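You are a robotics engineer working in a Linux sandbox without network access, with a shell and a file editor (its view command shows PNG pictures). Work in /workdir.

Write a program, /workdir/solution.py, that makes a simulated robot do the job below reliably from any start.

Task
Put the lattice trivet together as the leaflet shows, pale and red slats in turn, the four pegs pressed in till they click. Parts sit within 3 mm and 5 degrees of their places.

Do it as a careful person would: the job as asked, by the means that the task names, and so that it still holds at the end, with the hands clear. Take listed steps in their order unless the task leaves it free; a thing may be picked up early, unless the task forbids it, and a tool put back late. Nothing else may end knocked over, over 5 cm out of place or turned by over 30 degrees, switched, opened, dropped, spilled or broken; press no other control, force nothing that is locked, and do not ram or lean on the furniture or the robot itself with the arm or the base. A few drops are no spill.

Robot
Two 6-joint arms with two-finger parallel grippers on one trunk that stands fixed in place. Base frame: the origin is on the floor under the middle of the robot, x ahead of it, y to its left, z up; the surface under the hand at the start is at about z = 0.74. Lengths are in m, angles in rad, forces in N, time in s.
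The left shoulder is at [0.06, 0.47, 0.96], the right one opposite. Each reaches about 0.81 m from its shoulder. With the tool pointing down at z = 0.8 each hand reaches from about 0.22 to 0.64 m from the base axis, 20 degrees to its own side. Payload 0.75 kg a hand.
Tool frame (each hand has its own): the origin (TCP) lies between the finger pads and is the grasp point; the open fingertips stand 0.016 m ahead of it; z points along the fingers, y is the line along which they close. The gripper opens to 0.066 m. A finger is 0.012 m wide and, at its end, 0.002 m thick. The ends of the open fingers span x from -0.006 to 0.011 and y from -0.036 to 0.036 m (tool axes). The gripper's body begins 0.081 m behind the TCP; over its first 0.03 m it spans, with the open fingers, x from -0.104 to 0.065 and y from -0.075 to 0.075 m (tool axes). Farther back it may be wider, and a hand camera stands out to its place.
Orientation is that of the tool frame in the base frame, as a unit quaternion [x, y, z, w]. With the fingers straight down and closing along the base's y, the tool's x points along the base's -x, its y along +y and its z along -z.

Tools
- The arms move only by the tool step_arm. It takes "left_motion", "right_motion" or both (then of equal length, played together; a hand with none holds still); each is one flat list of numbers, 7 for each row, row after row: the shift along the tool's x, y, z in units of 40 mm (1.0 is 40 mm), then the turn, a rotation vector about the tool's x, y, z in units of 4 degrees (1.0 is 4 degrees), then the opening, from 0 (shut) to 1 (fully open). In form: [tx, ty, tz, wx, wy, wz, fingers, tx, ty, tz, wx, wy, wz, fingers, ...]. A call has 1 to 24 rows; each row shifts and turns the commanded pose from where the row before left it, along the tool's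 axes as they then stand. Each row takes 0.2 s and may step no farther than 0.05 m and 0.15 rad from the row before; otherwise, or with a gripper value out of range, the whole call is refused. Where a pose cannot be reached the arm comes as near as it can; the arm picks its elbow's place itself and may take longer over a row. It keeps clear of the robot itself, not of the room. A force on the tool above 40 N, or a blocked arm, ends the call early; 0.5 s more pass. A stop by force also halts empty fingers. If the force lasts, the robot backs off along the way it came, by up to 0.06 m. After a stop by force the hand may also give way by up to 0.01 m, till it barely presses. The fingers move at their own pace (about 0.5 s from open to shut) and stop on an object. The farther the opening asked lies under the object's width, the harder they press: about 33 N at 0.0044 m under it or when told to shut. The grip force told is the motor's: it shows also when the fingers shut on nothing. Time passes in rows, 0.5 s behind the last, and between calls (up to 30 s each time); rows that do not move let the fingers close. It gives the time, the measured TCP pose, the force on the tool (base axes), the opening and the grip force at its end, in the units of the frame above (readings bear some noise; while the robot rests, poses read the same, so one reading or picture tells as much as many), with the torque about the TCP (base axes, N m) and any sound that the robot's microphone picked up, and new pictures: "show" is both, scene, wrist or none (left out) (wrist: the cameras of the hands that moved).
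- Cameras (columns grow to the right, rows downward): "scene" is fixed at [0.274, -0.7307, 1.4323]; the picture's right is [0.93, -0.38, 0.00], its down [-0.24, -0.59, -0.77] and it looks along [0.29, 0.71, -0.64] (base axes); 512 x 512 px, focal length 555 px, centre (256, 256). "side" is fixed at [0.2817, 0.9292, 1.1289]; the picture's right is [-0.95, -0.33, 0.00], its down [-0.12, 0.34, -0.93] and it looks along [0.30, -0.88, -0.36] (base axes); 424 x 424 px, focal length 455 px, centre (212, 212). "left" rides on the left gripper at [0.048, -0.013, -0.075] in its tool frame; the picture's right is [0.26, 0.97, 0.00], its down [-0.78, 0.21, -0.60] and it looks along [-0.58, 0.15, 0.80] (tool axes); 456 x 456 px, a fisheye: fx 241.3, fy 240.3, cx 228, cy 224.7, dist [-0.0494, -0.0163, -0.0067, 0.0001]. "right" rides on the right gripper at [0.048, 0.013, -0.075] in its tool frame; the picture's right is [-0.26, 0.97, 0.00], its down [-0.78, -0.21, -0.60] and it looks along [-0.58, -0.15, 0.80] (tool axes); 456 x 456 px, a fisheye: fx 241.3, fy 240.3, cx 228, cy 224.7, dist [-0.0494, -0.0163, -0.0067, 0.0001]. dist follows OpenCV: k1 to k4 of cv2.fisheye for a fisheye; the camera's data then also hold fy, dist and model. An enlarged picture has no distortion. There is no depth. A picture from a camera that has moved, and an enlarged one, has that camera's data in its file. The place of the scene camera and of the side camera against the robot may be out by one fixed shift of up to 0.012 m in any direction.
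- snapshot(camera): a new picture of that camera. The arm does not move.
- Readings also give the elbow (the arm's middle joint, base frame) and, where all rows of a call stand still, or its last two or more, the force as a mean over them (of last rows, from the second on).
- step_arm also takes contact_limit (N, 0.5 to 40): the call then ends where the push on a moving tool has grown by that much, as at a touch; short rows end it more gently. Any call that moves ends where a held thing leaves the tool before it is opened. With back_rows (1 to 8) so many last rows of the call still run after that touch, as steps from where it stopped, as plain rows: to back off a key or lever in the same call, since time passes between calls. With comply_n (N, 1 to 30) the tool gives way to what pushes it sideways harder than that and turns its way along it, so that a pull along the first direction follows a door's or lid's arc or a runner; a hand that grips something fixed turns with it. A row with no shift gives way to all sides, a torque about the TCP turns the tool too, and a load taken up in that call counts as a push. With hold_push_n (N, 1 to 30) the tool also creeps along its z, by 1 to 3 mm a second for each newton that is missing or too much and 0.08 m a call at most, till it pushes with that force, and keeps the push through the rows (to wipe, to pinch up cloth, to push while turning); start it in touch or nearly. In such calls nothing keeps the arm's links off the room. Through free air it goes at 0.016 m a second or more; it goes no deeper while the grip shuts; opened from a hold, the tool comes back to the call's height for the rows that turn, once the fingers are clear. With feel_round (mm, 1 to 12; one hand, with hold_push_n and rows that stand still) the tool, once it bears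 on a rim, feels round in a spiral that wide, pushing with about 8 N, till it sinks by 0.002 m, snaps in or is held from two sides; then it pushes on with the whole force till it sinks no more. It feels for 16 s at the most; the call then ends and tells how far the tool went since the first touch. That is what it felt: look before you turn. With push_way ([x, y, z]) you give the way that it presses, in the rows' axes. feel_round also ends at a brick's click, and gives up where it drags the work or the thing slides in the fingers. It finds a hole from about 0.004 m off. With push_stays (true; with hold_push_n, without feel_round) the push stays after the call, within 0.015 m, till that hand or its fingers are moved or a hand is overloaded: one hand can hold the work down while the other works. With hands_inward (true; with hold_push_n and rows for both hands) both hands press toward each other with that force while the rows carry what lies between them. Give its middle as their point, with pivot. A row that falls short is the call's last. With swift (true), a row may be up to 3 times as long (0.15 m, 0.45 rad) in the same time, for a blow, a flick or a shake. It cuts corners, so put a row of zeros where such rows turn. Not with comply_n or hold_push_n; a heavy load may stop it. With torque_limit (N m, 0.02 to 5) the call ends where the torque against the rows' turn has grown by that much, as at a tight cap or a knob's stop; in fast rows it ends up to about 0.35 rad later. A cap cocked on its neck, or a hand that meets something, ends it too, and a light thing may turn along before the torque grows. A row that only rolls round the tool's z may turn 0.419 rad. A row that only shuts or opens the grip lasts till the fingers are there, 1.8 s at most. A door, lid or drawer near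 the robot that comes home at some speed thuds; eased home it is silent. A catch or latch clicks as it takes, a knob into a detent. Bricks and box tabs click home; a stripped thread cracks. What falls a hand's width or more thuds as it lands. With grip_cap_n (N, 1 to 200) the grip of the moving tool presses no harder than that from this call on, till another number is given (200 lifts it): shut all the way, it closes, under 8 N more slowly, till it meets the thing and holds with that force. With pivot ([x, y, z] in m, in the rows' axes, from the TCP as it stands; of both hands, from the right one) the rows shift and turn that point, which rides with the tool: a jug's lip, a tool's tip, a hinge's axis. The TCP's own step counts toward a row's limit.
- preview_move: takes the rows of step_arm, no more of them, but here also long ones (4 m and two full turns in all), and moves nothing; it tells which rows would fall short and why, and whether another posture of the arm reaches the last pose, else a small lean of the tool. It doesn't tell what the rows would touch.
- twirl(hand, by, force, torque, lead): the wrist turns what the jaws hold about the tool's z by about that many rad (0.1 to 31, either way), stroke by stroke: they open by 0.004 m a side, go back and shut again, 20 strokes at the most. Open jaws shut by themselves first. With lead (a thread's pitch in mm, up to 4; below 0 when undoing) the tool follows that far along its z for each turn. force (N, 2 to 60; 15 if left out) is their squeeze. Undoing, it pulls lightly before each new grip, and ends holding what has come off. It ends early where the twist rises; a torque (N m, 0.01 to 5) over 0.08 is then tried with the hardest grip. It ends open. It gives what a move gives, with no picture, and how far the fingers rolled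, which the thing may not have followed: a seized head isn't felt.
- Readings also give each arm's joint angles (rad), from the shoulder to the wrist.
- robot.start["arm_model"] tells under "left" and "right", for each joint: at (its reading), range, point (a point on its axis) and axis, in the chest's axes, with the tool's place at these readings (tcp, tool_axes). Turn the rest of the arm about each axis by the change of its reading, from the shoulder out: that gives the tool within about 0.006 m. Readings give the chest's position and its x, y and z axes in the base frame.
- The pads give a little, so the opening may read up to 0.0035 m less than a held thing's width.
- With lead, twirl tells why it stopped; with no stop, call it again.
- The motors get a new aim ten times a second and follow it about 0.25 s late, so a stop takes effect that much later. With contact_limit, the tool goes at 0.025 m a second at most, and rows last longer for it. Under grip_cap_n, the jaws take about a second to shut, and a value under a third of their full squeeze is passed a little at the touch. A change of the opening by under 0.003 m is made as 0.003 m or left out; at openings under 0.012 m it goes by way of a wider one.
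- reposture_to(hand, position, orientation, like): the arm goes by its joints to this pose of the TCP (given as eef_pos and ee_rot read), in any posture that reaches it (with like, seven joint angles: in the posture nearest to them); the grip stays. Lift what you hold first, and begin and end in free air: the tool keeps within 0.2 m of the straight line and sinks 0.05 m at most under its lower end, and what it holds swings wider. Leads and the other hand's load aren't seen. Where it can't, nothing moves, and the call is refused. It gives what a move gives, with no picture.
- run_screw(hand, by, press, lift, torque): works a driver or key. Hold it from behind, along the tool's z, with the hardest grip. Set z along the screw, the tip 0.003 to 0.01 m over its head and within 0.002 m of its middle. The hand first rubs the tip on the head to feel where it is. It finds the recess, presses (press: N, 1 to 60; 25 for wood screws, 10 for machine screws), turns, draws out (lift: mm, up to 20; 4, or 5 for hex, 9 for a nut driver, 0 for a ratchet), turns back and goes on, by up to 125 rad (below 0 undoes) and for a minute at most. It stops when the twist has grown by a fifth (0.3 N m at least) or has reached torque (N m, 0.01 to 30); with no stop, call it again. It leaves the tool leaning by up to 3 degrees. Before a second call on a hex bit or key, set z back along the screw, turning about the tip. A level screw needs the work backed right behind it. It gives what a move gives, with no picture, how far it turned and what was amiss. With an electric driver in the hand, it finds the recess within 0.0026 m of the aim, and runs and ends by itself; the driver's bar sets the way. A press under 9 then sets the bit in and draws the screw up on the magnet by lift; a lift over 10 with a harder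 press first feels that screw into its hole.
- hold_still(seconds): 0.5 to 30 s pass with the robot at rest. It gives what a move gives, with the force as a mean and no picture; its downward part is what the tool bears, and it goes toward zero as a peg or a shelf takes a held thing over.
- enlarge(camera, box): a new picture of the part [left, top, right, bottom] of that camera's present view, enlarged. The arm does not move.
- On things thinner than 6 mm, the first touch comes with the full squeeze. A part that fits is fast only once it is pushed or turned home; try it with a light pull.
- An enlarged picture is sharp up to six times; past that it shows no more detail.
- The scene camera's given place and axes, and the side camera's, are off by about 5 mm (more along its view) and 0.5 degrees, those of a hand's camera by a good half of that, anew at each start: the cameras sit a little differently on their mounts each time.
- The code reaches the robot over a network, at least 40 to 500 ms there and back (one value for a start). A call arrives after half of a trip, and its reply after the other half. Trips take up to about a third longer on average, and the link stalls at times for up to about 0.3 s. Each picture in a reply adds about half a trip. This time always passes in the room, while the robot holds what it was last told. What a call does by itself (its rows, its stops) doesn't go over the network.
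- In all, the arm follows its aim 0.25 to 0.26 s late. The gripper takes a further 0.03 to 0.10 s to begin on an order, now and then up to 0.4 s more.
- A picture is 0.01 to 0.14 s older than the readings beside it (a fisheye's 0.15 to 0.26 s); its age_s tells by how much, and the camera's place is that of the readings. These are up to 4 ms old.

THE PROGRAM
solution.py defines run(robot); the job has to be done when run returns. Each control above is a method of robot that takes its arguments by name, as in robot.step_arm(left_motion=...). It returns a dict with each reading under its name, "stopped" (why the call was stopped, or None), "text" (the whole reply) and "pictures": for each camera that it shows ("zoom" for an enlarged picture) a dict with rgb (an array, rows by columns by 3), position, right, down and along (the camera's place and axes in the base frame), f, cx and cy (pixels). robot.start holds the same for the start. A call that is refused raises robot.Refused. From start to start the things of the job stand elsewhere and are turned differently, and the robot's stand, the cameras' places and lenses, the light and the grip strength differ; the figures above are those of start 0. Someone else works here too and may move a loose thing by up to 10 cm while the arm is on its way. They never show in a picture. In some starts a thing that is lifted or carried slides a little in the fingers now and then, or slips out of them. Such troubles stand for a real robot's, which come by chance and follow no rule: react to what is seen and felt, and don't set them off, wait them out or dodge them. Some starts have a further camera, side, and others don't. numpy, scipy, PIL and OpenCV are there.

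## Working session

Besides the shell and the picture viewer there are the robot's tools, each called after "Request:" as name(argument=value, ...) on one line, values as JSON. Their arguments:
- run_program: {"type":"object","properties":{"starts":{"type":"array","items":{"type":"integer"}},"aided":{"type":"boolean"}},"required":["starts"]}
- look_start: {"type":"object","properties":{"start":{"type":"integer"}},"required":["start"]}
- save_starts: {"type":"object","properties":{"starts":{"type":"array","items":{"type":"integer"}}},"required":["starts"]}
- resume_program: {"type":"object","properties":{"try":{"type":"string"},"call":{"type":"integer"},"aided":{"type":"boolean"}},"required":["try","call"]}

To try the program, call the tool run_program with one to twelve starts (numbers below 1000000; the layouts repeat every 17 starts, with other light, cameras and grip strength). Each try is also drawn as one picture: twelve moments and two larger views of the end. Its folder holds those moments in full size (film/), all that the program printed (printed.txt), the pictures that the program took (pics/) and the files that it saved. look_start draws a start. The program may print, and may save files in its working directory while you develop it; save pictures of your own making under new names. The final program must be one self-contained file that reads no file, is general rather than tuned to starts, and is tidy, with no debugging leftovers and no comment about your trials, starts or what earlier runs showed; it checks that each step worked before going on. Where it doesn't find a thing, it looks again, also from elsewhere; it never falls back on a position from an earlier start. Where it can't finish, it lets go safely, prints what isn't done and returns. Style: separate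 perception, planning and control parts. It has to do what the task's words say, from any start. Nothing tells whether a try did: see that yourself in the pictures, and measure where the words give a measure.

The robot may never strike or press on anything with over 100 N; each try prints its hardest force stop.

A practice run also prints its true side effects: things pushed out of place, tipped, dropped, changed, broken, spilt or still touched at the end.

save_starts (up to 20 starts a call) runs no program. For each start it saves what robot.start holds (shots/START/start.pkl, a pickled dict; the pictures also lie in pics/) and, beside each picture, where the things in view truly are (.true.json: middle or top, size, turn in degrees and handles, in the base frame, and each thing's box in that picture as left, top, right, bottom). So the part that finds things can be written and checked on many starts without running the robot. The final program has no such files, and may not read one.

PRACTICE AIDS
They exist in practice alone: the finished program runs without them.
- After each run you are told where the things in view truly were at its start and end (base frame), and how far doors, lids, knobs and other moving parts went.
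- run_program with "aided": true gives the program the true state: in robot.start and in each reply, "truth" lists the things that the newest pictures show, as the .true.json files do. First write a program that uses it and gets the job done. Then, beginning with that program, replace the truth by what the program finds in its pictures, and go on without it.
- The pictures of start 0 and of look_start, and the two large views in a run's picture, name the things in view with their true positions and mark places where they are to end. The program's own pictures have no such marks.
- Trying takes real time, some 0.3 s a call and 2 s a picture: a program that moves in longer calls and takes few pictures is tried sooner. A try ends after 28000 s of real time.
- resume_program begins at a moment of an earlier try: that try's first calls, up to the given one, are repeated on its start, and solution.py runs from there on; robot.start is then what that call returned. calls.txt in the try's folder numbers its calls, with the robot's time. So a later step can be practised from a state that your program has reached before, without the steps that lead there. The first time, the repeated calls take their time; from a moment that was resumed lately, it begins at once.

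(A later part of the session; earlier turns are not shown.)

```bash
cd /workdir; cat src/p2x_find.py
```

```text
# =============================================================================
# Perception: what else stands on the table
# =============================================================================

BOARD = block("board", 0.33, 0.24, BOARD_THICKNESS)
HOLDER = block("peg holder", 0.220, 0.026, 0.028, (-0.09, -0.03, 0.03, 0.09))
HOLDER_OFFSET = 0.098
LEAFLET = Shape("leaflet", "grey", [[[0, -0.23, 0], [0.12, 0.23, 0.30]]])
LEAFLET_LEAN = 27 * DEG
CLOTH_LAYERS = ((0.008, 0.03), (0.03, 0.06), (0.055, 0.09))
LEVEL_SPREAD = (1e-4, 1e-4, 0.02, 0.004, 0.004, 1e-5)


def disc(diameter):
    return cv2.getStructuringElement(cv2.MORPH_ELLIPSE, (int(diameter / MAP_CELL) | 1,) * 2)


def blobs(mask, narrowest):
    """The outlines, in cells, of those patches of a mask that are this wide."""
    mask = cv2.morphologyEx(np.uint8(mask), cv2.MORPH_OPEN, disc(narrowest))
    return cv2.findContours(mask, cv2.RETR_EXTERNAL, cv2.CHAIN_APPROX_NONE)[0]


def square(middle, half):
    return middle + half * box_points([[-1, -1, 0], [1, 1, 0]], 0.5)


def footprints(things, margin=0.0):
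    """The cells of the map that things cover, or come this near to."""
    mask = np.zeros(MAP_SHAPE, np.uint8)
    for thing in things:
        cells = (thing.points[:, 1::-1] - MAP_CORNER[::-1]) / MAP_CELL
        cv2.fillConvexPoly(mask, cv2.convexHull(np.round(cells).astype(np.int32)), 1)
    return cv2.dilate(mask, disc(2 * margin)) > 0


def best_views(pictures, points, count=3):
    """The pictures that show points most fully and from nearest by."""
    merits = [picture.shows(points).mean() ** 2 / norm(picture.pose[:3, 3] - points.mean(0)) ** 2 for picture in pictures]
    return [pictures[i] for i in np.argsort(merits)[::-1][:count] if merits[i] > 0.2 * max(merits)]


def find_table(colours, holds):
    """The cells of the map that belong to the table."""
    bare = (np.ptp(colours, axis=2) < 0.16) & (colours.mean(2) > -0.8) & (holds > 0)
    outline = cv2.convexHull(max(blobs(bare, 0.02), key=cv2.contourArea))
    return cv2.fillConvexPoly(np.zeros(MAP_SHAPE, np.uint8), outline, 1) > 0


def find_cloths(colours, holds):
    """Wide patches of strong colour, as heaps that rise towards their middle and reach into what is unseen."""
    vivid = cv2.morphologyEx(np.uint8((colours[..., 0] - colours[..., 1:].min(2) > 0.28) & (holds > 0)),
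                             cv2.MORPH_CLOSE, disc(0.03))
    cloths = []
    for outline in blobs(vivid, 0.036):
        if cv2.contourArea(outline) * MAP_CELL ** 2 > 0.004:
            patch = cv2.fillPoly(np.zeros(MAP_SHAPE, np.uint8), [outline], 1)
            patch |= cv2.dilate(patch, disc(0.06)) & np.uint8(~colours.any(2))
            cv2.fillConvexPoly(patch, cv2.convexHull(cv2.findNonZero(patch)), 1)
            inward, boxes = cv2.distanceTransform(patch, cv2.DIST_L2, 5) * MAP_CELL, []
            for inset, height in CLOTH_LAYERS:
                spots = MAP_CORNER + np.argwhere(inward > inset) * MAP_CELL
                strips = np.array_split(spots, 5) if len(spots) > 50 else []
                boxes += [[[*strip.min(0), 0], [*strip.max(0), height]] for strip in strips]
            cloths.append(Thing(Shape("cloth", "cloth", boxes), shift(TABLE * Z)))
    return cloths


def find_leaflet(colours, holds, boards):
    """The leaflet beyond the boards, from the white band along its foot."""
    middle, points = np.mean([board.position for board in boards], 0), map_points(TABLE)
    beyond = (points[..., 0] > middle[0] + 0.11) & (np.abs(points[..., 1] - middle[1]) < 0.235)
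    cue, yaws = np.clip(cue_of(colours, "grey"), 0, 0.25), np.arange(84, 97, 2) * DEG
    feet = find_outline(cue, holds * beyond, [(0, 0.21, 0.015)], 0.02, yaws, 0.0, 1, 0.1)
    return [Thing(LEAFLET, flat_pose(x, middle[1], TABLE, yaw - np.pi / 2) @ shift(-0.02 * X) @ spin(Y, LEAFLET_LEAN))
            for x, _, yaw in feet]


def find_boards(pictures, colours, holds):
    cue, yaws = np.clip(cue_of(colours, "wood"), -0.03, 0.12), np.arange(-18, 19, 1.5) * DEG
    x, y, yaw = combinations(np.arange(-10, 11) * 0.003, np.arange(-10, 11) * 0.003, np.arange(-3, 4) * 0.012)
    slips, boards = flat_pose(x, y, 0, yaw), []
    for x, y, yaw in find_outline(cue, holds, [(0, *BOARD.size[:2] / 2)], 0.008, yaws, 0.02, 2, 0.2):
        guess = Thing(BOARD, flat_pose(x, y, TABLE, yaw))
        views = best_views(pictures, guess.points, 4)
        start = Thing(BOARD, best_pose(views, guess, guess.pose @ slips)[1])
        boards.append(fit_edges(views, start, 4, LEVEL_SPREAD, by_material=False))
    return boards


def find_holder(pictures, boards):
    """The peg holder along the outer side of one of the boards."""
    x, y, yaw = combinations(np.arange(-16, 17) * 0.002, np.arange(-4, 5) * 0.002, np.arange(-2, 3) * 0.015)
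    fits = []
    for board in boards:
        guess = Thing(HOLDER, board.pose @ shift([0, np.sign(board.position[1]) * HOLDER_OFFSET, BOARD_THICKNESS]))
        views = best_views(pictures, guess.points)
        fits += [fit_edges(views, Thing(HOLDER, start), 2, LEVEL_SPREAD, by_material=False)
                 for start in likely_poses(views[0], guess, guess.pose @ flat_pose(x, y, 0, yaw), 3)]
    return max(fits, key=lambda fit: fit.match)


def find_fixtures(pictures):
    """The table's cells, and what stands on it apart from the trivet's parts."""
    colours, holds = from_above(pictures, TABLE + 0.008)
    boards = find_boards(pictures, colours, holds)
    if len(boards) < 2:
        raise Trouble("the boards with the parts are not in sight")
    beside = holds * (ground(map_points(TABLE), boards) == TABLE)
    others = [find_holder(pictures, boards)] + find_leaflet(colours, holds, boards) + find_cloths(colours, beside)
    return find_table(colours, holds), boards + others


# =============================================================================
# Perception: the loose parts
# =============================================================================

# The least and the greatest redness, yellowness and brightness of each part against the table.
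TINTS = {RUNNER: [(-0.2, -0.4, -3), (0.27, 0.3, -0.25)], END_BAR: [(-0.3, -0.5, -1), (0.25, 0.0, 0.7)],
         PALE_SLAT: [(-0.4, -0.18, -0.2), (0.04, 0.16, 2)], RED_SLAT: [(0.28, -0.4, -3), (2, 0.4, 0.2)],
         PEG: [(-0.2, 0.2, -3), (0.4, 2, 2)]}


def colours_at(picture, points):
    return sample(picture.log, picture.pixels(points))[picture.shows(points)]


def table_colour(pictures, frame):
    """The log colour that a camera gives the lit table around the frame."""
    ring = apply(frame.pose, box_points([[-0.17, -0.11, -0.025], [0.17, 0.11, -0.025]], 0.01))
    ring = ring[box_distance(apply(inverse(frame.pose), ring), FRAME.bounds) > 0.015]
    colours = np.vstack([colours_at(picture, ring) for picture in pictures])
    return np.median(colours[colours[:, 1] >= np.median(colours[:, 1])], 0)


def colour_match(pictures, part):
    """How well a part has its own colour, from 0 to 1."""
    core = apply(part.pose, np.outer(np.linspace(-0.4, 0.4, 9) * part.shape.size[0], X))
    colours = np.vstack([colours_at(picture, core) - picture.arm.table_colour for picture in pictures])
    red, green, blue = np.median(colours, 0) if len(colours) else np.zeros(3)
    tint = np.array([red - green, green - blue, (red + green + blue) / 3])
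    return np.exp(-(max(box_distance(tint, np.array(TINTS[part.shape])), 0) / 0.07) ** 2)


def laid_down(shape, where, face, supports):
    """How a bar comes to rest at a level place when it is rolled by so many quarter turns."""
    along = np.linspace(-0.49, 0.49, 24) * shape.size[0]
    height, width = shape.size[2 - face % 2], shape.size[1 + face % 2]
    heights = ground(apply(where, along[:, None, None] * X + np.outer([-0.2, 0.2], width * Y)), supports).max(1)
    near, far = combinations(np.arange(12), np.arange(12, 24))
    slopes = (heights[far] - heights[near]) / (along[far] - along[near])
    middles = heights[near] - slopes * along[near]
    best = np.argmax(middles - 1e-5 * np.abs(slopes))
    return (flat_pose(*where[:2, 3], middles[best], yaw_of(where)) @ spin(Y, -np.arctan(slopes[best]))
            @ shift(height / 2 * Z) @ spin(X, face * np.pi / 2))


def peg_laid_down(spot, heading, supports):
    """How a peg lies with its head at a spot and its shaft pointing back from a heading."""
    where = flat_pose(*spot[:2], 0, heading)
    head, tip = ground(apply(where, np.outer([-0.003, -0.029], X)), supports)
    tilt = PEG_LYING + np.clip((tip - head) / 0.027, -0.6, 0.6)
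    return shift((head + 0.009 * np.sin(tilt) + PEG.HEAD / 2 * np.abs(np.cos(tilt))) * Z) @ where @ spin(Y, tilt)


def fit_loose(pictures, guess, around):
    """Fits a part whose rest is only roughly known."""
    tilt, yaw = (0.1, 0.2) if guess.shape is PEG else (0.03, 0.06)
    part = fit_edges(pictures, guess, 5, (tilt, tilt, yaw, 0.006, 0.006, 0.003), around)
    part.score *= colour_match(pictures, part) * plainness(pictures, part, around)
    return part


def peg_at(pictures, spot, supports, around):
    """The peg whose head lies near a spot, whichever way it points; on the holder it mostly stands."""
    height = ground(spot[None], supports)[0]
    on_holder = ground(square(spot, 0.004), [thing for thing in supports if thing.shape is HOLDER]).max()
    upright = flat_pose(*spot[:2], max(height, on_holder) + PEG.HEAD / 2, 0) @ spin(Y, np.pi * (on_holder == TABLE))
    views = best_views(pictures, square(upright[:3, 3], 0.02))
    slips = flat_pose(*combinations(*[np.arange(-4, 5) * 0.002] * 2), 0, 0)
    rests = [upright] + [peg_laid_down(spot, heading, supports) for heading in np.arange(24) * 15 * DEG]
    starts = [best_pose(views, Thing(PEG, rest), slips @ rest, around) for rest in rests]
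    starts = [start for _, start in starts[:1] + sorted(starts[1:], key=lambda start: -start[0])[:3]]
    fits = [fit_loose(views, Thing(PEG, start), around) for start in starts]
    for fit, start in zip(fits, starts):
        fit.score *= np.exp(-(max(abs(fit.position[2] - start[2, 3]) - 0.004, 0) / 0.006) ** 2)
        if fit is not fits[0] and fit.position[2] > TABLE + 0.04:
            fit.score *= 0.7
    return max(fits, key=lambda fit: merit(fit) * max(fit.evidence, MM) ** 0.3)


def find_pegs(pictures, cue, holds, supports, around, count):
    cue, spots = np.clip(cue, 0, 0.8), []
    for outline, yaws in (([(0, 0.008, 0.008)], [0]), ([(0, 0.006, 0.009), (-0.018, 0.012, 0.004)], np.arange(24) * 15 * DEG)):
        for x, y, _ in find_outline(cue, holds, outline, 0.006, yaws, 0.12, count + 3, 0.012):
            if all(norm(spot - (x, y, 0)) > 0.005 for spot in spots):
                spots.append(np.array([x, y, 0]))
    return [peg_at(pictures, spot, supports, around) for spot in spots]


def find_bars(shape, pictures, cue, holds, supports, around, count):
    half_sizes = (shape.size[0] / 2, 0.013 if shape is END_BAR else 0.008)
    yaws = np.linspace(0, np.pi, int(300 * half_sizes[0]), endpoint=False)
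    along, across, twist = combinations(np.arange(-8, 9) * 0.002, np.arange(-5, 6) * 0.002, np.arange(-3, 4) * 0.003)
    slips = flat_pose(along, across, 0, twist / half_sizes[0])
    found, tries = [], 0
    for x, y, yaw in find_outline(np.clip(cue, -0.15, 0.4), holds, [(0, *half_sizes)], 0.012, yaws, 0.03, 30, 0.016):
        level, fits = flat_pose(x, y, 0, yaw), []
        sure = [part for part in found if merit(part) > 0.5]
        if len(sure) >= count or tries > count + 6:
            break
        if any((np.abs(apply(inverse(level), part.position[None])[0, :2]) < half_sizes).all() for part in sure):
            continue
        for face in range(2 if shape is END_BAR else 4):
            guess = Thing(shape, laid_down(shape, level, face, supports))
            views = best_views(pictures, guess.points)
            fits += [fit_loose(views, Thing(shape, start), around) for start in
                     likely_poses(views[0], guess, level @ slips @ inverse(level) @ guess.pose, 2, around)]
        found, tries = distinct(sorted(found + sorted(fits, key=merit)[-1:], key=merit, reverse=True)), tries + 1
    return found


def merit(part):
    return part.score * part.match


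def credit(part, scene):
    """How likely a find is real; parts seldom stray far from the boards, pegs from their holder."""
    homes = [thing for thing in scene.fixtures if thing.shape is (HOLDER if part.shape is PEG else BOARD)]
    away = min(box_distance(apply(inverse(home.pose), part.position[None]), home.shape.bounds)[0] for home in homes)
    return (merit(part) + 0.2 * part.match) * (1 - 0.4 * np.clip(away / 0.15 - 1, 0, 1))


def overlaps(part, other):
    """Whether two finds take up much the same room."""
    inside = box_distance(apply(inverse(other.pose), part.points), other.shape.bounds) < 0.003
    return inside.mean() > 0.3


def distinct(parts, others=()):
    """Those of the parts that overlap neither an earlier one nor the others."""
    kept = []
    for part in parts:
        if not any(overlaps(part, other) for other in [*others, *kept]):
            kept.append(part)
    return kept


def find_parts(pictures, scene, shapes, region=True):
    """The parts of these shapes that are missing from the scene, as far as they show in a region of the map.

    Gives those that are sure, and hunches that would need a closer look.
    """
    around, points = scene.things(), map_points(TABLE)
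    clutter = [thing for thing in around if thing.shape is LEAFLET or thing.shape.material == "cloth"]
    supports = [thing for thing in around if thing not in clutter + scene.loose]
    boards = np.float32(ground(points, [thing for thing in supports if thing.shape is BOARD]))
    heights = np.maximum(ground(points, supports), cv2.blur(cv2.dilate(boards, disc(0.06)), (25, 25)))
    colours, holds = from_above(pictures, heights + 0.010)
    holds *= ~footprints(clutter, 0.012) & region
    found, hunches = [], []
    for shape in shapes:
        count = scene.missing(shape)
        cue, free = cue_of(colours, shape.material), holds * ~footprints(scene.loose + found, 0.003)
        finder = find_pegs if shape is PEG else functools.partial(find_bars, shape)
        parts = finder(pictures, cue, free, supports, around + found, count) if count else []
        parts = distinct(sorted(parts, key=lambda part: -credit(part, scene)), found + scene.parts())
        found += [part for part in parts if merit(part) > (0.27 if shape is PEG else 0.42)][:count]
        hunches += parts
    return found, [hunch for hunch in hunches if distinct([hunch], found)]
```

```bash
cd /workdir; cat src/p2_picture.py
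```

```text
# =============================================================================
# Perception: pictures
# =============================================================================

def camera_pose(data):
    axes = np.array([data["right"], data["down"], data["along"]]).T
    return pose(Rotation.from_matrix(axes).as_matrix(), data["position"])


class Lens:
    """Maps between points in a camera's frame and its pixels."""

    def __init__(self, data):
        self.size = data["rgb"].shape[0]
        self.focal = np.array([data["f"], data.get("fy", data["f"])])
        self.centre = np.array([data["cx"], data["cy"]])
        self.distortion = np.r_[1, data["dist"]] if data.get("model") == "fisheye" else None

    def project(self, points):
        if self.distortion is None:
            scale = 1 / np.maximum(points[..., 2], 1e-4)
        else:
            radius = norm(points[..., :2]) + 1e-12
            angle = np.minimum(np.arctan2(radius, points[..., 2]), 1.3)
            scale = angle * np.polyval(self.distortion[::-1], angle ** 2) / radius
        return points[..., :2] * scale[..., None] * self.focal + self.centre

    def open_pixels(self, mount, gap, margin):
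        """The pixels that show more than the fingers and the rim of the lens."""
        mask = np.zeros((self.size, self.size), np.uint8)
        if self.distortion is None:
            mask[:] = 1
        else:
            cv2.circle(mask, tuple(int(c) for c in self.centre), int(0.97 * self.focal[0]), 1, -1)
            mask[int(self.centre[1] + 0.7 * self.focal[1]):] = 0
        heights = np.sort(np.r_[FINGER[:, 0], -0.005, -0.06])
        corners = apply(inverse(mount), finger_corners(gap, heights).reshape(-1, 3)).reshape(2, -1, 4, 3)
        for finger in corners:
            for a, b in zip(finger, finger[1:]):
                ends = np.vstack([a, b])
                pixels = self.project((ends[:, None] + ends[None]).reshape(-1, 3) / 2)
                cv2.fillConvexPoly(mask, cv2.convexHull(np.clip(pixels, -5000, 5000).astype(np.int32)), 0)
        mask[[0, -1]] = mask[:, [0, -1]] = 0
        return cv2.distanceTransform(mask, cv2.DIST_L2, 3) > margin


def sample(image, pixels, interpolation=cv2.INTER_LINEAR):
    """An image's values at pixel positions; zero outside of it."""
    count, width = pixels.size // 2, 256
    places = np.resize(np.float32(pixels - 0.5), (count // width + 1, width, 2))
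    return cv2.remap(image, places, None, interpolation).reshape(-1, *image.shape[2:])[:count].reshape(
        pixels.shape[:-1] + image.shape[2:])


# How much a pixel looks like each material, as weights of its log red, green and blue.
CUES = {
    "grey": (-1.0, 0.0, 1.0),
    "dark": (0.8, -1.9, 0.75),
    "red": (1.0, -1.6, 0.5),
    "pale": (-1.7, 1.0, 0.95),
    "brass": (0.3, 0.7, -1.3),
    "wood": (-0.3, 1.3, -1.0),
}


class Picture:
    """A hand camera's picture. Its pose follows the arm's latest calibration."""

    def __init__(self, arm, data, calibrated=True):
        self.arm, self.joints, self.lens = arm, arm.joints, Lens(data)
        self.data, self.rgb, self.offset = data, data["rgb"], pose()
        self.light = cv2.GaussianBlur((self.rgb.astype(np.float32) / 255) ** 2.2, (0, 0), 0.7)
        self.log = np.log(cv2.GaussianBlur(self.rgb.astype(np.float32), (0, 0), 0.7) + 12)
        margin = self.lens.focal[0] * (0.017 if calibrated else 0.06)
        self.usable = self.lens.open_pixels(arm.mount, arm.gap, margin).astype(np.uint8)
        self.cues = {material: cue_of(self.log, material) for material in CUES}

    @property
    def pose(self):
        return self.offset @ self.arm.kinematics.tool(self.joints) @ self.arm.mount

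    def align(self, seen, where):
        """Corrects the picture's pose so that a thing seen in it lies at a given pose."""
        self.offset = where @ inverse(seen.pose) @ self.offset

    def edginess(self):
        """How strong an edge runs near each pixel, for eight directions of its normal."""
        down, right = np.gradient(self.log, axis=(0, 1))
        maps = []
        for angle in np.arange(8) * np.pi / 8:
            slope = norm(right * np.float32(np.cos(angle)) + down * np.float32(np.sin(angle))) * self.usable
            slope = cv2.dilate(slope / (slope + 0.08), np.ones((3, 3)))
            maps.append(cv2.GaussianBlur(slope, (0, 0), 1) - 0.5 * cv2.GaussianBlur(slope, (0, 0), 6))
        return np.array(maps)

    def pixels(self, points):
        return self.lens.project(apply(inverse(self.pose), points))

    def shows(self, points, around=()):
        """Which points lie in the picture, and not behind these things."""
        seen, eye = sample(self.usable, self.pixels(points), cv2.INTER_NEAREST) > 0, self.pose[None, :3, 3]
        for thing in around:
            back, grown = inverse(thing.pose), thing.shape.boxes + np.array([[-4e-4], [4e-4]])
            seen &= first_hit(apply(back, eye)[0], apply(back, points), grown) > 1
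        return seen


# =============================================================================
# Perception: fitting a shape's edges
# =============================================================================

class EdgeSamples:
    """The edges of a shape that a picture should show, and where it does show them."""

    def __init__(self, picture, shape, where, around):
        self.picture, self.shape, self.material = picture, shape, shape.material
        self.to_camera = inverse(picture.pose) @ where
        self.eye = eye = inverse(self.to_camera)[:3, 3]
        edges = shape.edges_from(eye)
        facing = [((eye - edges[:, :3]) * edges[:, i:i + 3]).sum(1) >= 0 for i in (6, 9)]
        edges = edges[np.where(edges[:, 12] > 0, facing[0] | facing[1], facing[0] & facing[1])]
        edges = edges[first_hit(eye, edges[:, :3], shape.boxes + np.array([[3e-4], [-3e-4]])) > 1]
        self.whole_length = edges[:, 13].sum()
        seen = picture.shows(apply(where, edges[:, :3]), around)
        self.points, tangents, self.lengths = edges[seen, :3], edges[seen, 3:6], edges[seen, 13]
        self.spans = self.project(self.points[:, None] + np.outer(self.lengths, (-0.9, 0.9))[..., None] * tangents[:, None])
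        across = np.cross(tangents, unit(eye - self.points))
        self.lengths = self.lengths * norm(across)
        self.across = across = unit(across)
        self.pixels = self.project(self.points)
        along = unit(self.project(self.points + 1e-4 * tangents) - self.pixels)
        moved = (self.project(self.points + 1e-4 * across) - self.pixels) / 1e-4
        normals = moved - along * (moved * along).sum(1)[:, None]
        self.normals, self.scales = unit(normals), norm(normals)
        self.jacobian = np.c_[np.cross(self.points, across), across] * self.scales[:, None]
        sides = [shape.covers(eye, self.points + way * 8e-4 * across) for way in (1, -1)]
        self.polarity = sides[0].astype(int) - sides[1]

    def project(self, points):
        return self.picture.lens.project(apply(self.to_camera, points))

    def slope(self, lines):
        light = sample(self.picture.light, lines)
        return 0.4 * norm(np.gradient(light, axis=1) / (light.mean(1, keepdims=True) + 0.01))

    def search(self, width, by_material):
        """Offset and strength of the picture's edge near each sample."""
        step = max(0.5, width / 5)
        offsets = np.arange(-int(3 * width / step) - 3, int(3 * width / step) + 4) * step
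        lines = self.pixels[:, None] + offsets[None, :, None] * self.normals[:, None]
        if by_material:
            slope = np.gradient(sample(self.picture.cues[self.material], lines), axis=1)
            slope = np.maximum(slope * self.polarity[:, None], 0)
        else:
            slope = self.slope(lines)
        slope = slope / step * sample(self.picture.usable, lines, cv2.INTER_NEAREST)
        weights = (slope * np.exp(-0.25 * (offsets / width) ** 2)) ** 4
        return (weights @ offsets) / (weights.sum(1) + 1e-30), weights.max(1) ** 0.25

    def contrast(self):
        """How much more the shape's side of each sample looks like its material."""
        steps = np.array([-2.2, 2.2])[None, :, None] * self.normals[:, None]
        cue = sample(self.picture.cues[self.material], self.pixels[:, None] + steps)
        return (cue[:, 1] - cue[:, 0]) * self.polarity

    def purity(self):
        """How free the shape's side of each sample is of edges that aren't the shape's own."""
        inside = self.points[:, None] + np.outer(self.polarity, np.linspace(0, 0.009, 28))[..., None] * self.across[:, None]
        covered = self.shape.covers(self.eye, inside.reshape(-1, 3)).reshape(inside.shape[:2])
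        slope, weights = self.foreign_slope(inside)
        return 1 / (1 + ((slope * covered * (weights > 0)).max(1) / 0.06) ** 4 * (self.shape is not PEG))

    def foreign_slope(self, lines):
        """The picture's slope along lines on the shape, and its pixels per point away from the shape's own edges."""
        foreign, pixels = self.picture.usable.copy(), self.project(lines)
        cv2.polylines(foreign, np.round(self.spans - 0.5).astype(np.int32), False, 0, 5)
        steps = np.maximum(norm(np.gradient(pixels, axis=1)), 0.3)
        return self.slope(pixels) / steps, steps * sample(foreign, pixels, cv2.INTER_NEAREST)

    def directions(self):
        """Which of eight directions each sample's normal has, and weights that favour the rare ones."""
        directions = np.round(np.arctan2(*self.normals.T[::-1]) * 8 / np.pi).astype(int) % 8
        return directions, np.bincount(directions)[directions] ** -0.5


def agreement(edges, poses):
    """Where edge samples show at each of many poses near their own, and how strong an edge runs there."""
    picture, some = edges.picture, np.s_[::1 + len(edges.points) // 200]
    pixels = picture.lens.project(apply(inverse(picture.pose) @ poses, edges.points[some]))
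    columns, rows = np.moveaxis(np.clip(pixels, 0, picture.lens.size - 1).astype(int), -1, 0)
    return pixels, picture.edginess[edges.directions()[0][some], rows, columns], some


def likely_poses(picture, guess, poses, count, around=()):
    """Those of many poses near a guess whose edges agree best with a picture, and differ."""
    edges = EdgeSamples(picture, guess.shape, guess.pose, around)
    pixels, strengths, some = agreement(edges, poses)
    scores, chosen = strengths @ edges.directions()[1][some], []
    while len(chosen) < count and len(edges.points):
        best = np.argmax(scores)
        chosen.append(poses[best])
        scores[norm(pixels - pixels[best]).max(1) < 5] = -np.inf
    return chosen


def best_pose(pictures, guess, poses, around=()):
    """The one of many poses near a guess at which the most edge shows in all pictures, and how much."""
    scores = np.zeros(len(poses))
    for picture in pictures:
        edges = EdgeSamples(picture, guess.shape, guess.pose, around)
        _, strengths, some = agreement(edges, poses)
        scores += (strengths - 0.1) @ edges.lengths[some] * some.step
    return scores.max(), poses[np.argmax(scores)]


def widths_from(pixels):
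    """Ever narrower search widths for a first guess that may be this far off."""
    return list(np.geomspace(max(pixels, 2), 1.7, int(4 * np.log(max(pixels, 2) / 1.7)) + 2)) + [1.4, 1.2, 1.2]


def fit_edges(pictures, guess, pixels, spread, around=(), axes=np.eye(3), by_material=True):
    """Fits a thing to pictures; spread is the guess's doubt in turn and shift along axes."""
    shape, where = guess.shape, guess.pose
    into_axes = np.kron(np.eye(2), axes.T @ where[:3, :3]) / np.asarray(spread)[:, None]
    prior = into_axes.T @ into_axes
    for width in widths_from(pixels):
        information, pull = prior.copy(), prior @ twist_of(inverse(where) @ guess.pose)
        found = []
        for picture in pictures:
            edges = EdgeSamples(picture, shape, where, around)
            if len(edges.points) > 5:
                offsets, strengths = edges.search(width, by_material and width > 1.5)
                found.append((edges, offsets, np.minimum(strengths / 0.05, 1)))
        if not found:
            return Thing(shape, guess.pose, 0)
        jacobian = np.vstack([edges.jacobian for edges, _, _ in found])
        offsets, strengths = [np.concatenate([item[i] for item in found]) for i in (1, 2)]
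        step = np.zeros(6)
        for robustness in (1.5, 0.6, 0.35):
            misses = offsets - jacobian @ step
            weighted = jacobian.T * strengths / (1 + (misses / (robustness * width)) ** 2) / (0.8 * width) ** 2
            step = np.linalg.solve(information + weighted @ jacobian, pull + weighted @ offsets)
        where = where @ nudge(step)
    matches = strengths * np.exp(-(misses / 0.8) ** 2)
    lengths = np.concatenate([edges.lengths for edges, _, _ in found])
    outline = np.concatenate([edges.polarity != 0 for edges, _, _ in found]) * lengths
    contrast = np.concatenate([np.clip(edges.contrast() / 0.12, 0, 1) for edges, _, _ in found])
    thing = Thing(shape, where, outline @ (np.sqrt(matches) * contrast) / (outline.sum() + 1e-9))
    thing.evidence = lengths @ (matches - 0.35)
    weights = np.concatenate([edges.directions()[1] for edges, _, _ in found])
    thing.match = weights @ (matches * np.concatenate([edges.purity() for edges, _, _ in found])) / weights.sum()
    thing.seen = max(edges.lengths.sum() / edges.whole_length for edges, _, _ in found)
    thing.information = weighted @ jacobian
    return thing


# =============================================================================
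# Perception: finding things on the table
# =============================================================================

FAIR_MATCH, SURE_MATCH = 0.42, 0.5
MAP_CORNER, MAP_CELL, MAP_SHAPE = np.array([0.10, -0.70]), 0.002, (400, 700)


def map_points(heights):
    rows, columns = np.indices(MAP_SHAPE) * MAP_CELL
    return np.dstack([rows + MAP_CORNER[0], columns + MAP_CORNER[1], np.broadcast_to(heights, MAP_SHAPE)])


def from_above(pictures, heights):
    """The pictures' log colours at these heights over the map, less their median, and where they hold."""
    points, total, count = map_points(heights), 0, 0
    for picture in pictures:
        pixels, steepness = picture.pixels(points), unit(picture.pose[:3, 3] - points)[..., 2]
        weights = sample(picture.usable, pixels, cv2.INTER_NEAREST) * np.maximum(steepness - 0.45, 0) ** 2
        colours = sample(picture.log, pixels)
        if weights.any():
            colours -= np.median(colours[weights > 0][::9], 0)
        total, count = total + colours * weights[..., None], count + weights
    return np.float32(total / (count[..., None] + 1e-9)), np.float32(count > 0.005)


def cue_of(colours, material):
    return colours @ np.float32(CUES[material])


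def stencil(rectangles, border, yaw, reach):
    """Kernels for an outline of rectangles (middle x, half length, half width): its rim, and its border on each side."""
    rows, columns = (np.indices((2 * reach + 1,) * 2) - reach) * MAP_CELL
    local = np.dstack([rows, columns]) @ turn(yaw * Z)[:2, :2]
    inside = np.array([np.subtract(halves, np.abs(local - (x, 0))) for x, *halves in rectangles])
    core, whole, grown = [np.clip((inside + more * border) / MAP_CELL + 0.5, 0, 1).prod(-1).max(0) for more in (-2, 0, 1)]
    kernels = [whole - core, (grown - whole) * (local[..., 1] > 0), (grown - whole) * (local[..., 1] < 0)]
    return [np.float32(kernel / kernel.sum()) for kernel in kernels]


def peaks(scores, least, count, apart):
    """The cells of the best scores that lie apart from each other."""
    best = (scores > least) & (scores == cv2.dilate(scores, np.ones((2 * int(apart / MAP_CELL) + 1,) * 2)))
    return sorted(map(tuple, np.argwhere(best)), key=lambda cell: -scores[cell])[:count]


def find_outline(cue, holds, rectangles, border, yaws, least, count, apart):
    """Places (x, y, yaw) where an outline made of rectangles stands out from its border on the map."""
    reach = int(max(np.hypot(abs(x) + a + border, b + border) for x, a, b in rectangles) / MAP_CELL) + 1
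    rows, columns = np.nonzero(holds)
    if not len(rows):
        return []
    window = np.s_[rows.min():rows.max() + 1, columns.min():columns.max() + 1]
    layers = np.dstack([cue * holds, holds])[window]
    scores = []
    for yaw in yaws:
        totals = np.array([cv2.filter2D(layers, -1, kernel, borderType=cv2.BORDER_CONSTANT)
                           for kernel in stencil(rectangles, border, yaw, reach)])
        (rim, left, right), shares = totals[..., 0] / np.maximum(totals[..., 1], 0.05), totals[..., 1]
        beside = (left * shares[1] + right * shares[2]) / np.maximum(shares[1] + shares[2], 0.05)
        uneven = 0.4 * np.abs(left - right) * np.minimum(shares[1], shares[2])
        scores.append((rim - beside - uneven) * np.clip(1.4 * np.minimum(shares[0], shares[1:].mean(0)) - 0.3, 0, 1))
    corner = MAP_CORNER + np.array([rows.min(), columns.min()]) * MAP_CELL
    return [(*(corner + np.array(cell) * MAP_CELL), yaws[np.argmax([score[cell] for score in scores])])
            for cell in peaks(np.max(scores, 0), least, count, apart)]


def find_frame(picture, heading, steps):
    """The frame with the parts of these steps, anywhere in one picture and the way round nearer to heading; or None."""
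    yaws, reds = heading + np.arange(-15, 15) * 6 * DEG, [STEPS[step][1] for step in steps if STEPS[step][0] is RED_SLAT]
    colours, holds = from_above([picture], TABLE + 0.012)
    places = find_outline(cue_of(colours, "grey"), holds, [(0, *FRAME.INNER)], 0.016, yaws, 0.03, 3, 0.04)
    if reds:
        colours, holds = from_above([picture], TABLE + 0.032)
        stripes = [(place[0, 3], *RED_SLAT.size[1::-1] / 2) for place in reds]
        places = find_outline(cue_of(colours, "red"), holds, stripes, 0.012, yaws, 0.03, 3, 0.02) + places
    found = []
    for x, y, yaw in places:
        frame = Thing(FRAME, flat_pose(x, y, TABLE + FRAME_HEIGHT, yaw))
        for pixels in (14, 4):
            if steps:
                frame = track_trivet(picture, frame.pose, steps)
            else:
                frame = fit_edges([picture], frame, pixels, (0.06,) * 3 + (0.02,) * 3)
        if frame.seen > 0.3 and (frame.match > SURE_MATCH if steps else frame.score > 0.6):
            found.append(frame)
            if frame.match > 0.6:
                break
    return max(found, key=lambda frame: frame.evidence, default=None)


def plainness(pictures, part, around):
    """How free a bar's faces are of edges that cross them, as notches do where the part's pose has none."""
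    shape, crossed, total = part.shape, 0, 1e-9
    (half, side, top), shares = shape.bounds[1], np.linspace(-0.6, 0.6, 4)
    ring = [(0, way * side, share * top) for way in (-1, 1) for share in shares]
    ring += [(0, share * side, way * top) for way in (-1, 1) for share in shares]
    lines = np.array(ring)[:, None] + np.outer(np.arange(2 * MM - half, half - 2 * MM, MM), X)
    points = lines.reshape(-1, 3)
    for picture in pictures * (shape is not PEG):
        edges = EdgeSamples(picture, shape, part.pose, around)
        seen = np.abs(first_hit(edges.eye, points, shape.boxes) - 1) < 1e-3
        seen[seen] = picture.shows(apply(part.pose, points[seen]), around)
        slope, weights = edges.foreign_slope(lines)
        weights = weights * seen.reshape(weights.shape)
        crossed, total = crossed + (weights * slope ** 4 / (slope ** 4 + 0.07 ** 4)).sum(), total + weights.sum()
    return np.exp(-3 * max(crossed / total - 0.02, 0))


def fit_resting(picture, guess, around):
    """Fits a thing that is taken to rest as the guess does."""
    tilt = 0.04 if guess.shape is PEG else 0.01
    part = fit_edges([picture], guess, 20, (tilt, tilt, 0.15, 0.015, 0.015, 0.0015), around)
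    part.score *= plainness([picture], part, around)
    return part


def fit_seated(pictures, shape, place, around):
    """Fits a part that should lie in a place, but may stand proud of it at either end."""
    pitch = 0.009 / shape.size[0] * (shape is not PEG)
    starts = [place @ shift(rise * Z) @ spin(Y, way * pitch) for rise, way in ((0, 0), (0.0045, 1), (0.0045, -1), (0.009, 0))]
    fits = [fit_edges(pictures, Thing(shape, start), 4, (0.02,) * 3 + (0.003,) * 3, around, by_material=False)
            for start in starts]
    return max(fits, key=lambda fit: fit.match + 0.05 * (fit is fits[0]))


HELD_SPREAD = (0.015, 0.1, 0.015, 0.004, 0.0005, 0.003)


def fit_held(picture, guess):
    """Fits a thing that lies flat between the pads of the picture's hand, and may have slid."""
    tool, grid = picture.arm.tool, np.arange(-5, 6) * 0.0016
    x, z, pitch = combinations(grid, grid[1:-1], np.arange(-14, 15) * (0.06 if guess.shape is PEG else 0.016))
    pad = tool @ shift(FINGERTIP - 0.006 * Z)
    poses = pad @ flat_pose(x, 0, z, 0) @ spin(Y, pitch) @ inverse(pad) @ guess.pose
    fits = [fit_edges([picture], Thing(guess.shape, where), 2.5, HELD_SPREAD, (), tool[:3, :3], False)
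            for where in [guess.pose] + likely_poses(picture, guess, poses, 4)]
    return max(fits, key=lambda fit: fit.match + 0.05 * (fit is fits[0]))


def fit_held_closely(close_up, guesses):
    """Refines guesses of a held thing in an enlarged picture."""
    axes = close_up.arm.tool[:3, :3]
    fits = [fit_edges([close_up], guess, pixels, HELD_SPREAD, (), axes, False) for guess in guesses for pixels in (4, 9)]
    return max(fits, key=lambda fit: fit.match)


def find_hole(picture, guess, around):
    """Where an end bar's hole shows in the plane of the bar's top: a rim of steep shading in a plain face."""
    offsets = np.stack(combinations(*[np.arange(-100, 101) * 0.2 * MM] * 2, [0]), 1)
    points, distances = guess + offsets.reshape(201, 201, 3), norm(offsets).reshape(201, 201)
    shown = np.float32(picture.shows(guess + offsets, around).reshape(201, 201))
    slope = np.hypot(*np.gradient(cv2.GaussianBlur(sample(picture.log, picture.pixels(points)).mean(2), (0, 0), 1)))
    steep = slope ** 2 / (slope ** 2 + max(0.018, 2 * np.median(slope)) ** 2)
    rings = [np.float32(np.abs(distances[60:-60, 60:-60] - HOLE_RIM - more * MM) < 0.75 * MM) for more in (-0.45, 1.05)]
    rim, face = [cv2.filter2D(steep * shown, -1, ring) / np.maximum(cv2.filter2D(shown, -1, ring), 0.6 * ring.sum())
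                 for ring in rings]
    scores = (rim - face) * (distances < 0.012)
    note('hole', scores.max(), offsets[np.argmax(scores)] * 1000)
    return guess + offsets[np.argmax(scores)] if scores.max() > 0.22 else None


def find_peg_over_hole(close_ups, peg, hole, hand):
    """The pose of a held peg against a hole, from enlarged pictures that show both; or None."""
    views, weight, pull = {}, 0.02 * np.eye(3), np.zeros(3)
    for picture in close_ups:
        sight = hole - picture.pose[:3, 3]
        pixels = picture.lens.focal[0] / norm(sight) * MM
        fits = [fit_edges([picture], peg, doubt * pixels, (0.03,) * 3 + (0.002,) * 3, [hand], by_material=doubt > 2)
                for doubt in (1.5, 4)]
        seen = max(fits, key=lambda fit: fit.match)
        found = find_hole(picture, hole, [seen, hand])
        note('over', picture.arm.side, [round(float(f.match), 2) for f in fits], seen.seen, (tip_of(seen.pose) - tip_of(peg.pose)) * 1000, picture=picture, things=[seen])
        if found is not None and seen.match > 0.4:
            across = np.eye(3) - np.outer(unit(sight), unit(sight))
            weight, pull = weight + across, pull + across @ (tip_of(seen.pose) - tip_of(peg.pose) + hole - found)
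            views[picture] = tip_of(seen.pose)
    if not views:
        return None
    guess = Thing(PEG, shift(np.linalg.solve(weight, pull)) @ peg.pose)
    for picture, tip in views.items():
        picture.offset = shift(tip_of(guess.pose) - tip)
    return fit_edges(views, guess, 4, (0.03,) * 3 + (0.001,) * 3, [hand], by_material=False).pose


def track_trivet(picture, where, steps, around=()):
    """Fits the frame, with the parts of these steps in it, near where it was."""
    guess, grid = Thing(assembly(tuple(sorted(steps))), where), np.arange(-6, 7) * 0.002
    x, y, yaw = combinations(grid, grid, np.arange(-4, 5) * 0.014)
    spread = (0.004, 0.004, 0.02, 0.003, 0.003, 0.0015)
    fits = [fit_edges([picture], Thing(guess.shape, start), 3, spread, around, by_material=False)
            for start in likely_poses(picture, guess, where @ flat_pose(x, y, 0, yaw), 2, around)]
    return max(fits, key=lambda fit: fit.match, default=guess)
```

```bash
cd /workdir; cat dev/f8.py; cat dev/st.py; cat dev/sp.py; cat dev/t4.py; cat dev/lib.py
```

```text
from f2 import *
for s in map(int,sys.argv[1:]):
    run=f'039_start{s}'; P,sc=scene39(s); o=[]
    for l in open(f'/workdir/runs/{run}/notes.txt'):
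        m=re.match(r'#(\d+) \[n(\d+)\] (pick|search)',l)
        if not m: continue
        p,T=noted(run,int(m.group(2))); eye=p.arm.tool[:3,3]
        b=min(sc.fixtures[:2],key=lambda b:norm(b.position-eye))
        f=fit_edges([p],b,6,(1e-4,1e-4,.01,.003,.003,.001),[sc.fixtures[2]],by_material=False)
        o.append(f"{m.group(3)[0]}{'LR'[int(b.position[1]<0)]}{f.match*100:.0f}/{f.seen*100:.0f}"+(f"d{norm(f.position-b.position)*1000:.0f}" if norm(f.position-b.position)>.003 else ''))
    print(s,' '.join(o),flush=True)
import sys,re
for run in sys.argv[1:]:
    o=[]
    for l in open(f'/workdir/runs/{run}/notes.txt'):
        w=l.split(); v=re.findall(r'\[([^\]]*)\]',l)
        if len(w)<2: continue
        if w[1]=='fit' and w[2]!='peg': o.append('|'+w[2][:2]+w[-4]+w[-2][0]+w[-1].split('.')[0]+':')
        elif w[1]=='TROUBLE': o.append('!')
        elif w[1]=='stage': o.append(str(round(float(v[0].split()[2])))+',')
        elif w[1]=='down': o.append('d'+str(round(float(w[3]))))
        elif w[1]=='reply' and 'touch' in l and o and o[-1][-1]==',': o.append('t')
    print(run.split('start')[1],''.join(o))
import sys,re
for run in sys.argv[1:]:
    o=[]
    for l in open(f'/workdir/runs/{run}/notes.txt'):
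        w=l.split(); v=re.findall(r'\[([^\]]*)\]',l)
        if len(w)<2: continue
        if w[1]=='fit' and w[2]=='peg': o.append('\n  peg'+w[3]+w[-2][0]+w[-1].split('.')[0]+':')
        elif w[1]=='TROUBLE' and o: o.append(' !'+' '.join(w[2:8]))
        elif w[1]=='aim': o.append(' a')
        elif w[1]=='bar': o.append(' B('+','.join(f'{float(x):.1f}' for x in v[0].split())+')')
        elif w[1] in('frame','probe') and o and len(v)>=2 and v[0][0]!='n': o.append(' f('+','.join(f'{float(x):.1f}' for x in v[0].split())+')')
        elif w[1]=='touch': o.append(' T'+v[0].split()[2])
        elif w[1]=='reply' and 'snap' in l and o: o.append(' CLICK')
        elif len(w)>3 and w[2]=='seat' and w[3] in('8','9'):
            t=[float(x) for x in v[-1].split()]; x=f' S{w[3]}({t[3]:.1f},{t[4]:.1f},y{t[2]*.068:.1f})'
            if not o or o[-1]!=x: o.append(x)
    print(run.split('start')[1],''.join(o))
from lib import *
GROUPS=[[0,1,2],[3,4,5],[6,7],[8,9],[10,11,12,13]]
def scene_of(s,rng):
    sc=truth_scene(shot_truth(s))
    for t in sc.fixtures:
        if t.shape.name=='board': t.shape=BOARD
    for p in sc.loose:
        if p.shape is PEG and abs(p.pose[2,2])<.5:
            c=p.position-.0125*p.pose[:3,2]; a=rng.uniform(0,6.28); p.pose=peg_laid_down(c+.0125*np.array([np.cos(a),np.sin(a),0]),a,sc.fixtures[:3])
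    return sc
if __name__=='__main__':
  for s in map(int,sys.argv[1:]):
    arms=list(fake_arms(s).values()); sc=scene_of(s,np.random.default_rng(s)); t=time.time()
    c,st=plan_drags(arms,sc.frame.pose,STEPS,room_map(sc.table,sc.fixtures+sc.loose))[0]
    sc.frame.pose=stroke_places(st[-1])[-1]; out=[]
    for g in GROUPS:
        g=list(g); n=0
        while g:
            n+=1
            try:
                if n>9: raise Trouble()
                k=plan_pick(arms,sc,g,[])
                if k is None: raise Trouble()
            except Trouble as e: out.append(f'!!{STEPS[g[0]][0].name}{[ (p.position*1000).round() for p in sc.loose if p.shape is STEPS[g[0]][0]]}'); sc.fitted.update({k:Thing(*STEPS[k]) for k in g}); break
            arm,part,width=k.arm,k.part,k.width; tool=part.pose@k.approach
            txt=f"{part.shape.name[:3]}:{arm.side[0]}{np.arccos(-tool[2,2].clip(-1,1))/DEG:.0f}"+(f"r{np.arcsin(tool[2,1])/DEG:.0f}" if abs(tool[2,1])>.05 else '')+(f"k{(k.span-width)*1000:.0f}" if k.span>width+1e-4 else '')+('s' if width==.008 else 'L' if width>.03 else '')+(f"[{k.cost:.1f}]" if k.cost>2 else '')
            sc.loose.remove(part); arm.load=k.load
            for j in range(4):
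                arm.link.reply=dict(arm.link.reply,**{arm.side+'_finger_gap':width})
                c,step,pl=plan_fitting(arm,sc,g)
                if np.isfinite(c): txt+=f">{np.arccos(-(pl@inverse(arm.load.pose))[2,2].clip(-1,1))/DEG:.0f}"+(f"({c:.1f})" if c>1 else ''); g.remove(step); sc.fitted[step]=Thing(*STEPS[step]); break
                other=arms[arm is arms[0]]
                c,give,take,width=plan_handover(arm,other,arm.load,width,sc,fitting_costs(arms,sc,g))
                if give is None: w=plan_set_down(arm,sc)@arm.load.pose; sc.loose.append(Thing(part.shape,w)); txt+=f'D({w[0,3]:.2f},{w[1,3]:.2f})'; break
                txt+=f'H{width*1000:.0f}'; other.load=Thing(part.shape,inverse(take)); arm.load=None; arm=other
            arm.load=None; out.append(txt)
    print(s,' '.join(x for x in out if len(x)>11 or 'H' in x or x[0]=='p' and x[1]=='e'),round(time.time()-t,1),flush=True)
import sys,pickle,glob,time; sys.path.insert(0,'/workdir')
import build
def note(*a,**k):
    if VERBOSE[0]: print(*a)
VERBOSE=[True]
open('/tmp/SRC.py','w').write(build.source()); exec(compile(build.source(),'/tmp/SRC.py','exec'))
from PIL import Image
np.set_printoptions(precision=2,suppress=True,linewidth=200)
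def mont(ims,nc,out='pics/m.png',scale=1):
    ims=[np.dstack([i]*3) if i.ndim==2 else i for i in ims]
    h=max(i.shape[0] for i in ims); w=max(i.shape[1] for i in ims)
    W=np.zeros((h*((len(ims)+nc-1)//nc),w*nc,3),np.uint8)
    for k,i in enumerate(ims): W[k//nc*h:k//nc*h+i.shape[0],k%nc*w:k%nc*w+i.shape[1]]=np.clip(i,0,255)
    if scale!=1: W=cv2.resize(W,None,fx=scale,fy=scale,interpolation=cv2.INTER_AREA if scale<1 else cv2.INTER_CUBIC)
    Image.fromarray(W).save('/workdir/'+out)
S10=[0,2,3,4,6,7,9,13,15,16]
def d10(s): return pickle.load(open(f'/workdir/runs/010_start{s}/log.pkl','rb'))
class FakeRobot: pass
def fake_arms(s):
    R=FakeRobot(); R.start=pickle.load(open(f'/workdir/shots/{s}/start.pkl','rb'))
    return {k:Arm(Link(R),k) for k in('left','right')}
def pic_of(arms,d,cal=True):
    a=arms[d['side']]; a.link.reply=d['r']; return Picture(a,d['pic'],cal)
def draw(p,things,scale=1,around=(),im=None):
    im=cv2.resize(p.rgb if im is None else im,None,fx=scale,fy=scale,interpolation=cv2.INTER_CUBIC).copy()
    for t in things:
        e=EdgeSamples(p,t.shape,t.pose,around)
        for (u,v),pol in zip(e.pixels*scale,e.polarity): im[max(0,int(v-.5)):int(v+1.5),max(0,int(u-.5)):int(u+1.5)]=(0,0,255) if pol else (0,200,0)
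    return im
def align(where,ref):
    return where@spin(Z,np.pi) if where[:3,0]@ref[:3,0]<0 else where
def cal10(s,D=None,verbose=False,only=None):
    D=D or d10(s); arms=fake_arms(s); F=pickle.load(open('/workdir/dev/frames10.pkl','rb'))[s]; S=[]; ref=None
    for k,a in arms.items(): a.mount=locate_camera(a,[pic_of(arms,d,False) for d in D['log'] if d['side']==k][:9])
    for k,side,q,T,info,sc,seen in F:
        if only and not only(k,side): continue
        p=pic_of(arms,D['log'][k],False); w=p.pose@T
        if norm(w[:2,3]-[.5,0])>.2: continue
        if ref is None: ref=w
        if w[:3,0]@ref[:3,0]<0:
            w=w@spin(Z,np.pi); A=np.diag([-1,-1,1,-1,-1,1.]); info=A@info@A
        f=Thing(FRAME,w); f.information=info
        S.append(Sighting(p,f,int(s==3 and np.linalg.norm(w[:2,3]-[.517,-.034])<.045)))
    t=time.time(); places,mis=calibrate(list(arms.values()),S)
    if verbose:
        tf=[t for t in D['truth'] if 'frame' in t['name']][0]
        print(s,round(time.time()-t,2),'frame err',(places[0][:2,3]-tf['centre'][:2])*1000,round(wrap(yaw_of(places[0])-tf['yaw']*DEG,np.pi)/DEG,1),'mis',np.round(mis).astype(int))
        for a in arms.values(): print('   ',np.r_[a.kinematics.offsets,twist_of(inverse(a.nominal.base)@a.kinematics.base),twist_of(inverse(a.nominal.hand)@a.kinematics.hand)].__mul__(1000).round(1))
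        E=np.array([twist_of(inverse(places[x.stay])@x.pose) for x,m in zip(S,mis) if m<6]); print('    rms',E.std(0)*1000)
    return D,arms,places,S
SH={'long dark runner':RUNNER,'pale slat':PALE_SLAT,'red slat':RED_SLAT,'end bar':END_BAR,'brass peg':PEG}
def true_things(truth,only_flat=True):
    out=[]
    for t in truth:
        if t['name'] in SH and (not only_flat or (t['tilt']==0 and t['name']!='brass peg')):
            x=Thing(SH[t['name']],flat_pose(*t['centre'],t['yaw']*DEG+(np.pi/2 if t['name']=='end bar' else 0))); x.tilt=t['tilt']; out.append(x)
    return out
def load_cal(s):
    arms=fake_arms(s); c,places=pickle.load(open('/workdir/dev/cal10.pkl','rb'))[s]
    for k,a in arms.items(): a.kinematics.__dict__; a.kinematics=Kinematics(k); a.kinematics.__dict__.update(c[k][0]); a.mount=c[k][1]
    return d10(s),arms,places
exec(open('/workdir/dev/truth.py').read())
import json
def shot_truth(s):
    th={}
    for f in glob.glob(f'/workdir/shots/{s}/pics/*.true.json'):
        for t in json.load(open(f))['things']: th[(t['name'],tuple(t['centre']))]=t
    return list(th.values())
def top_view(sc,extra=(),scale=1):
    im=np.dstack([sc.table*60]*3).astype(np.uint8).copy()
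    col={'dark':(150,90,60),'pale':(255,255,200),'red':(255,0,0),'brass':(255,220,0),'grey':(100,200,255),'wood':(120,120,120),'cloth':(200,0,200)}
    for t in sc.things()+list(extra):
        c=(t.points[:,1::-1]-MAP_CORNER[::-1])/MAP_CELL
        cv2.polylines(im,[cv2.convexHull(np.round(c).astype(np.int32))],True,col[t.shape.material])
    return im[::-1,::-1][30:370,70:630].copy()
SHAPES={s.name:s for s in (FRAME,RUNNER,PALE_SLAT,RED_SLAT,END_BAR,PEG,BOARD,HOLDER,LEAFLET)}
class FakeArm:
    def __init__(s,d):
        s.side,s.joints,s.mount,s.gap=d['side'],d['joints'],d['mount'],d['gap']; s.kinematics=Kinematics(s.side); s.kinematics.__dict__.update(d['kin']); s.tool=s.kinematics.tool(s.joints); s.lens=Lens(d['data'])
def unpack(d):
    if d['data']['rgb'].ndim<3: d['data']['rgb']=cv2.imdecode(d['data']['rgb'],1)
    a=FakeArm(d); a.table_colour=d.get('colour'); return Picture(a,d['data'])
def checkpoint(*a): pass
def load_cp(path):
    R=FakeRobot(); R.start={}; link=Link(R)
    class Loader(pickle.Unpickler):
        def persistent_load(s,k): return SHAPES[k[1]] if k[0]=='shape' else link if k[0]=='link' else globals()[k[1]]
    job,_,_,link.reply=Loader(open('/workdir/runs/'+path,'rb')).load(); return job
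def noted(run,n):
    d=pickle.load(open(glob.glob(f'/workdir/runs/{run}/n{n:03d}.pkl')[0],'rb'))
    return unpack(d),[Thing(SHAPES.get(k) or assembly(tuple(d.get('fitted',()))),w) for k,w in d['things']]
def moves(run):
    out=[]
    with open(glob.glob(f'/workdir/runs/{run}/moves.pkl')[0],'rb') as f:
        try:
            while True: out.append(pickle.load(f))
        except EOFError: return out
```

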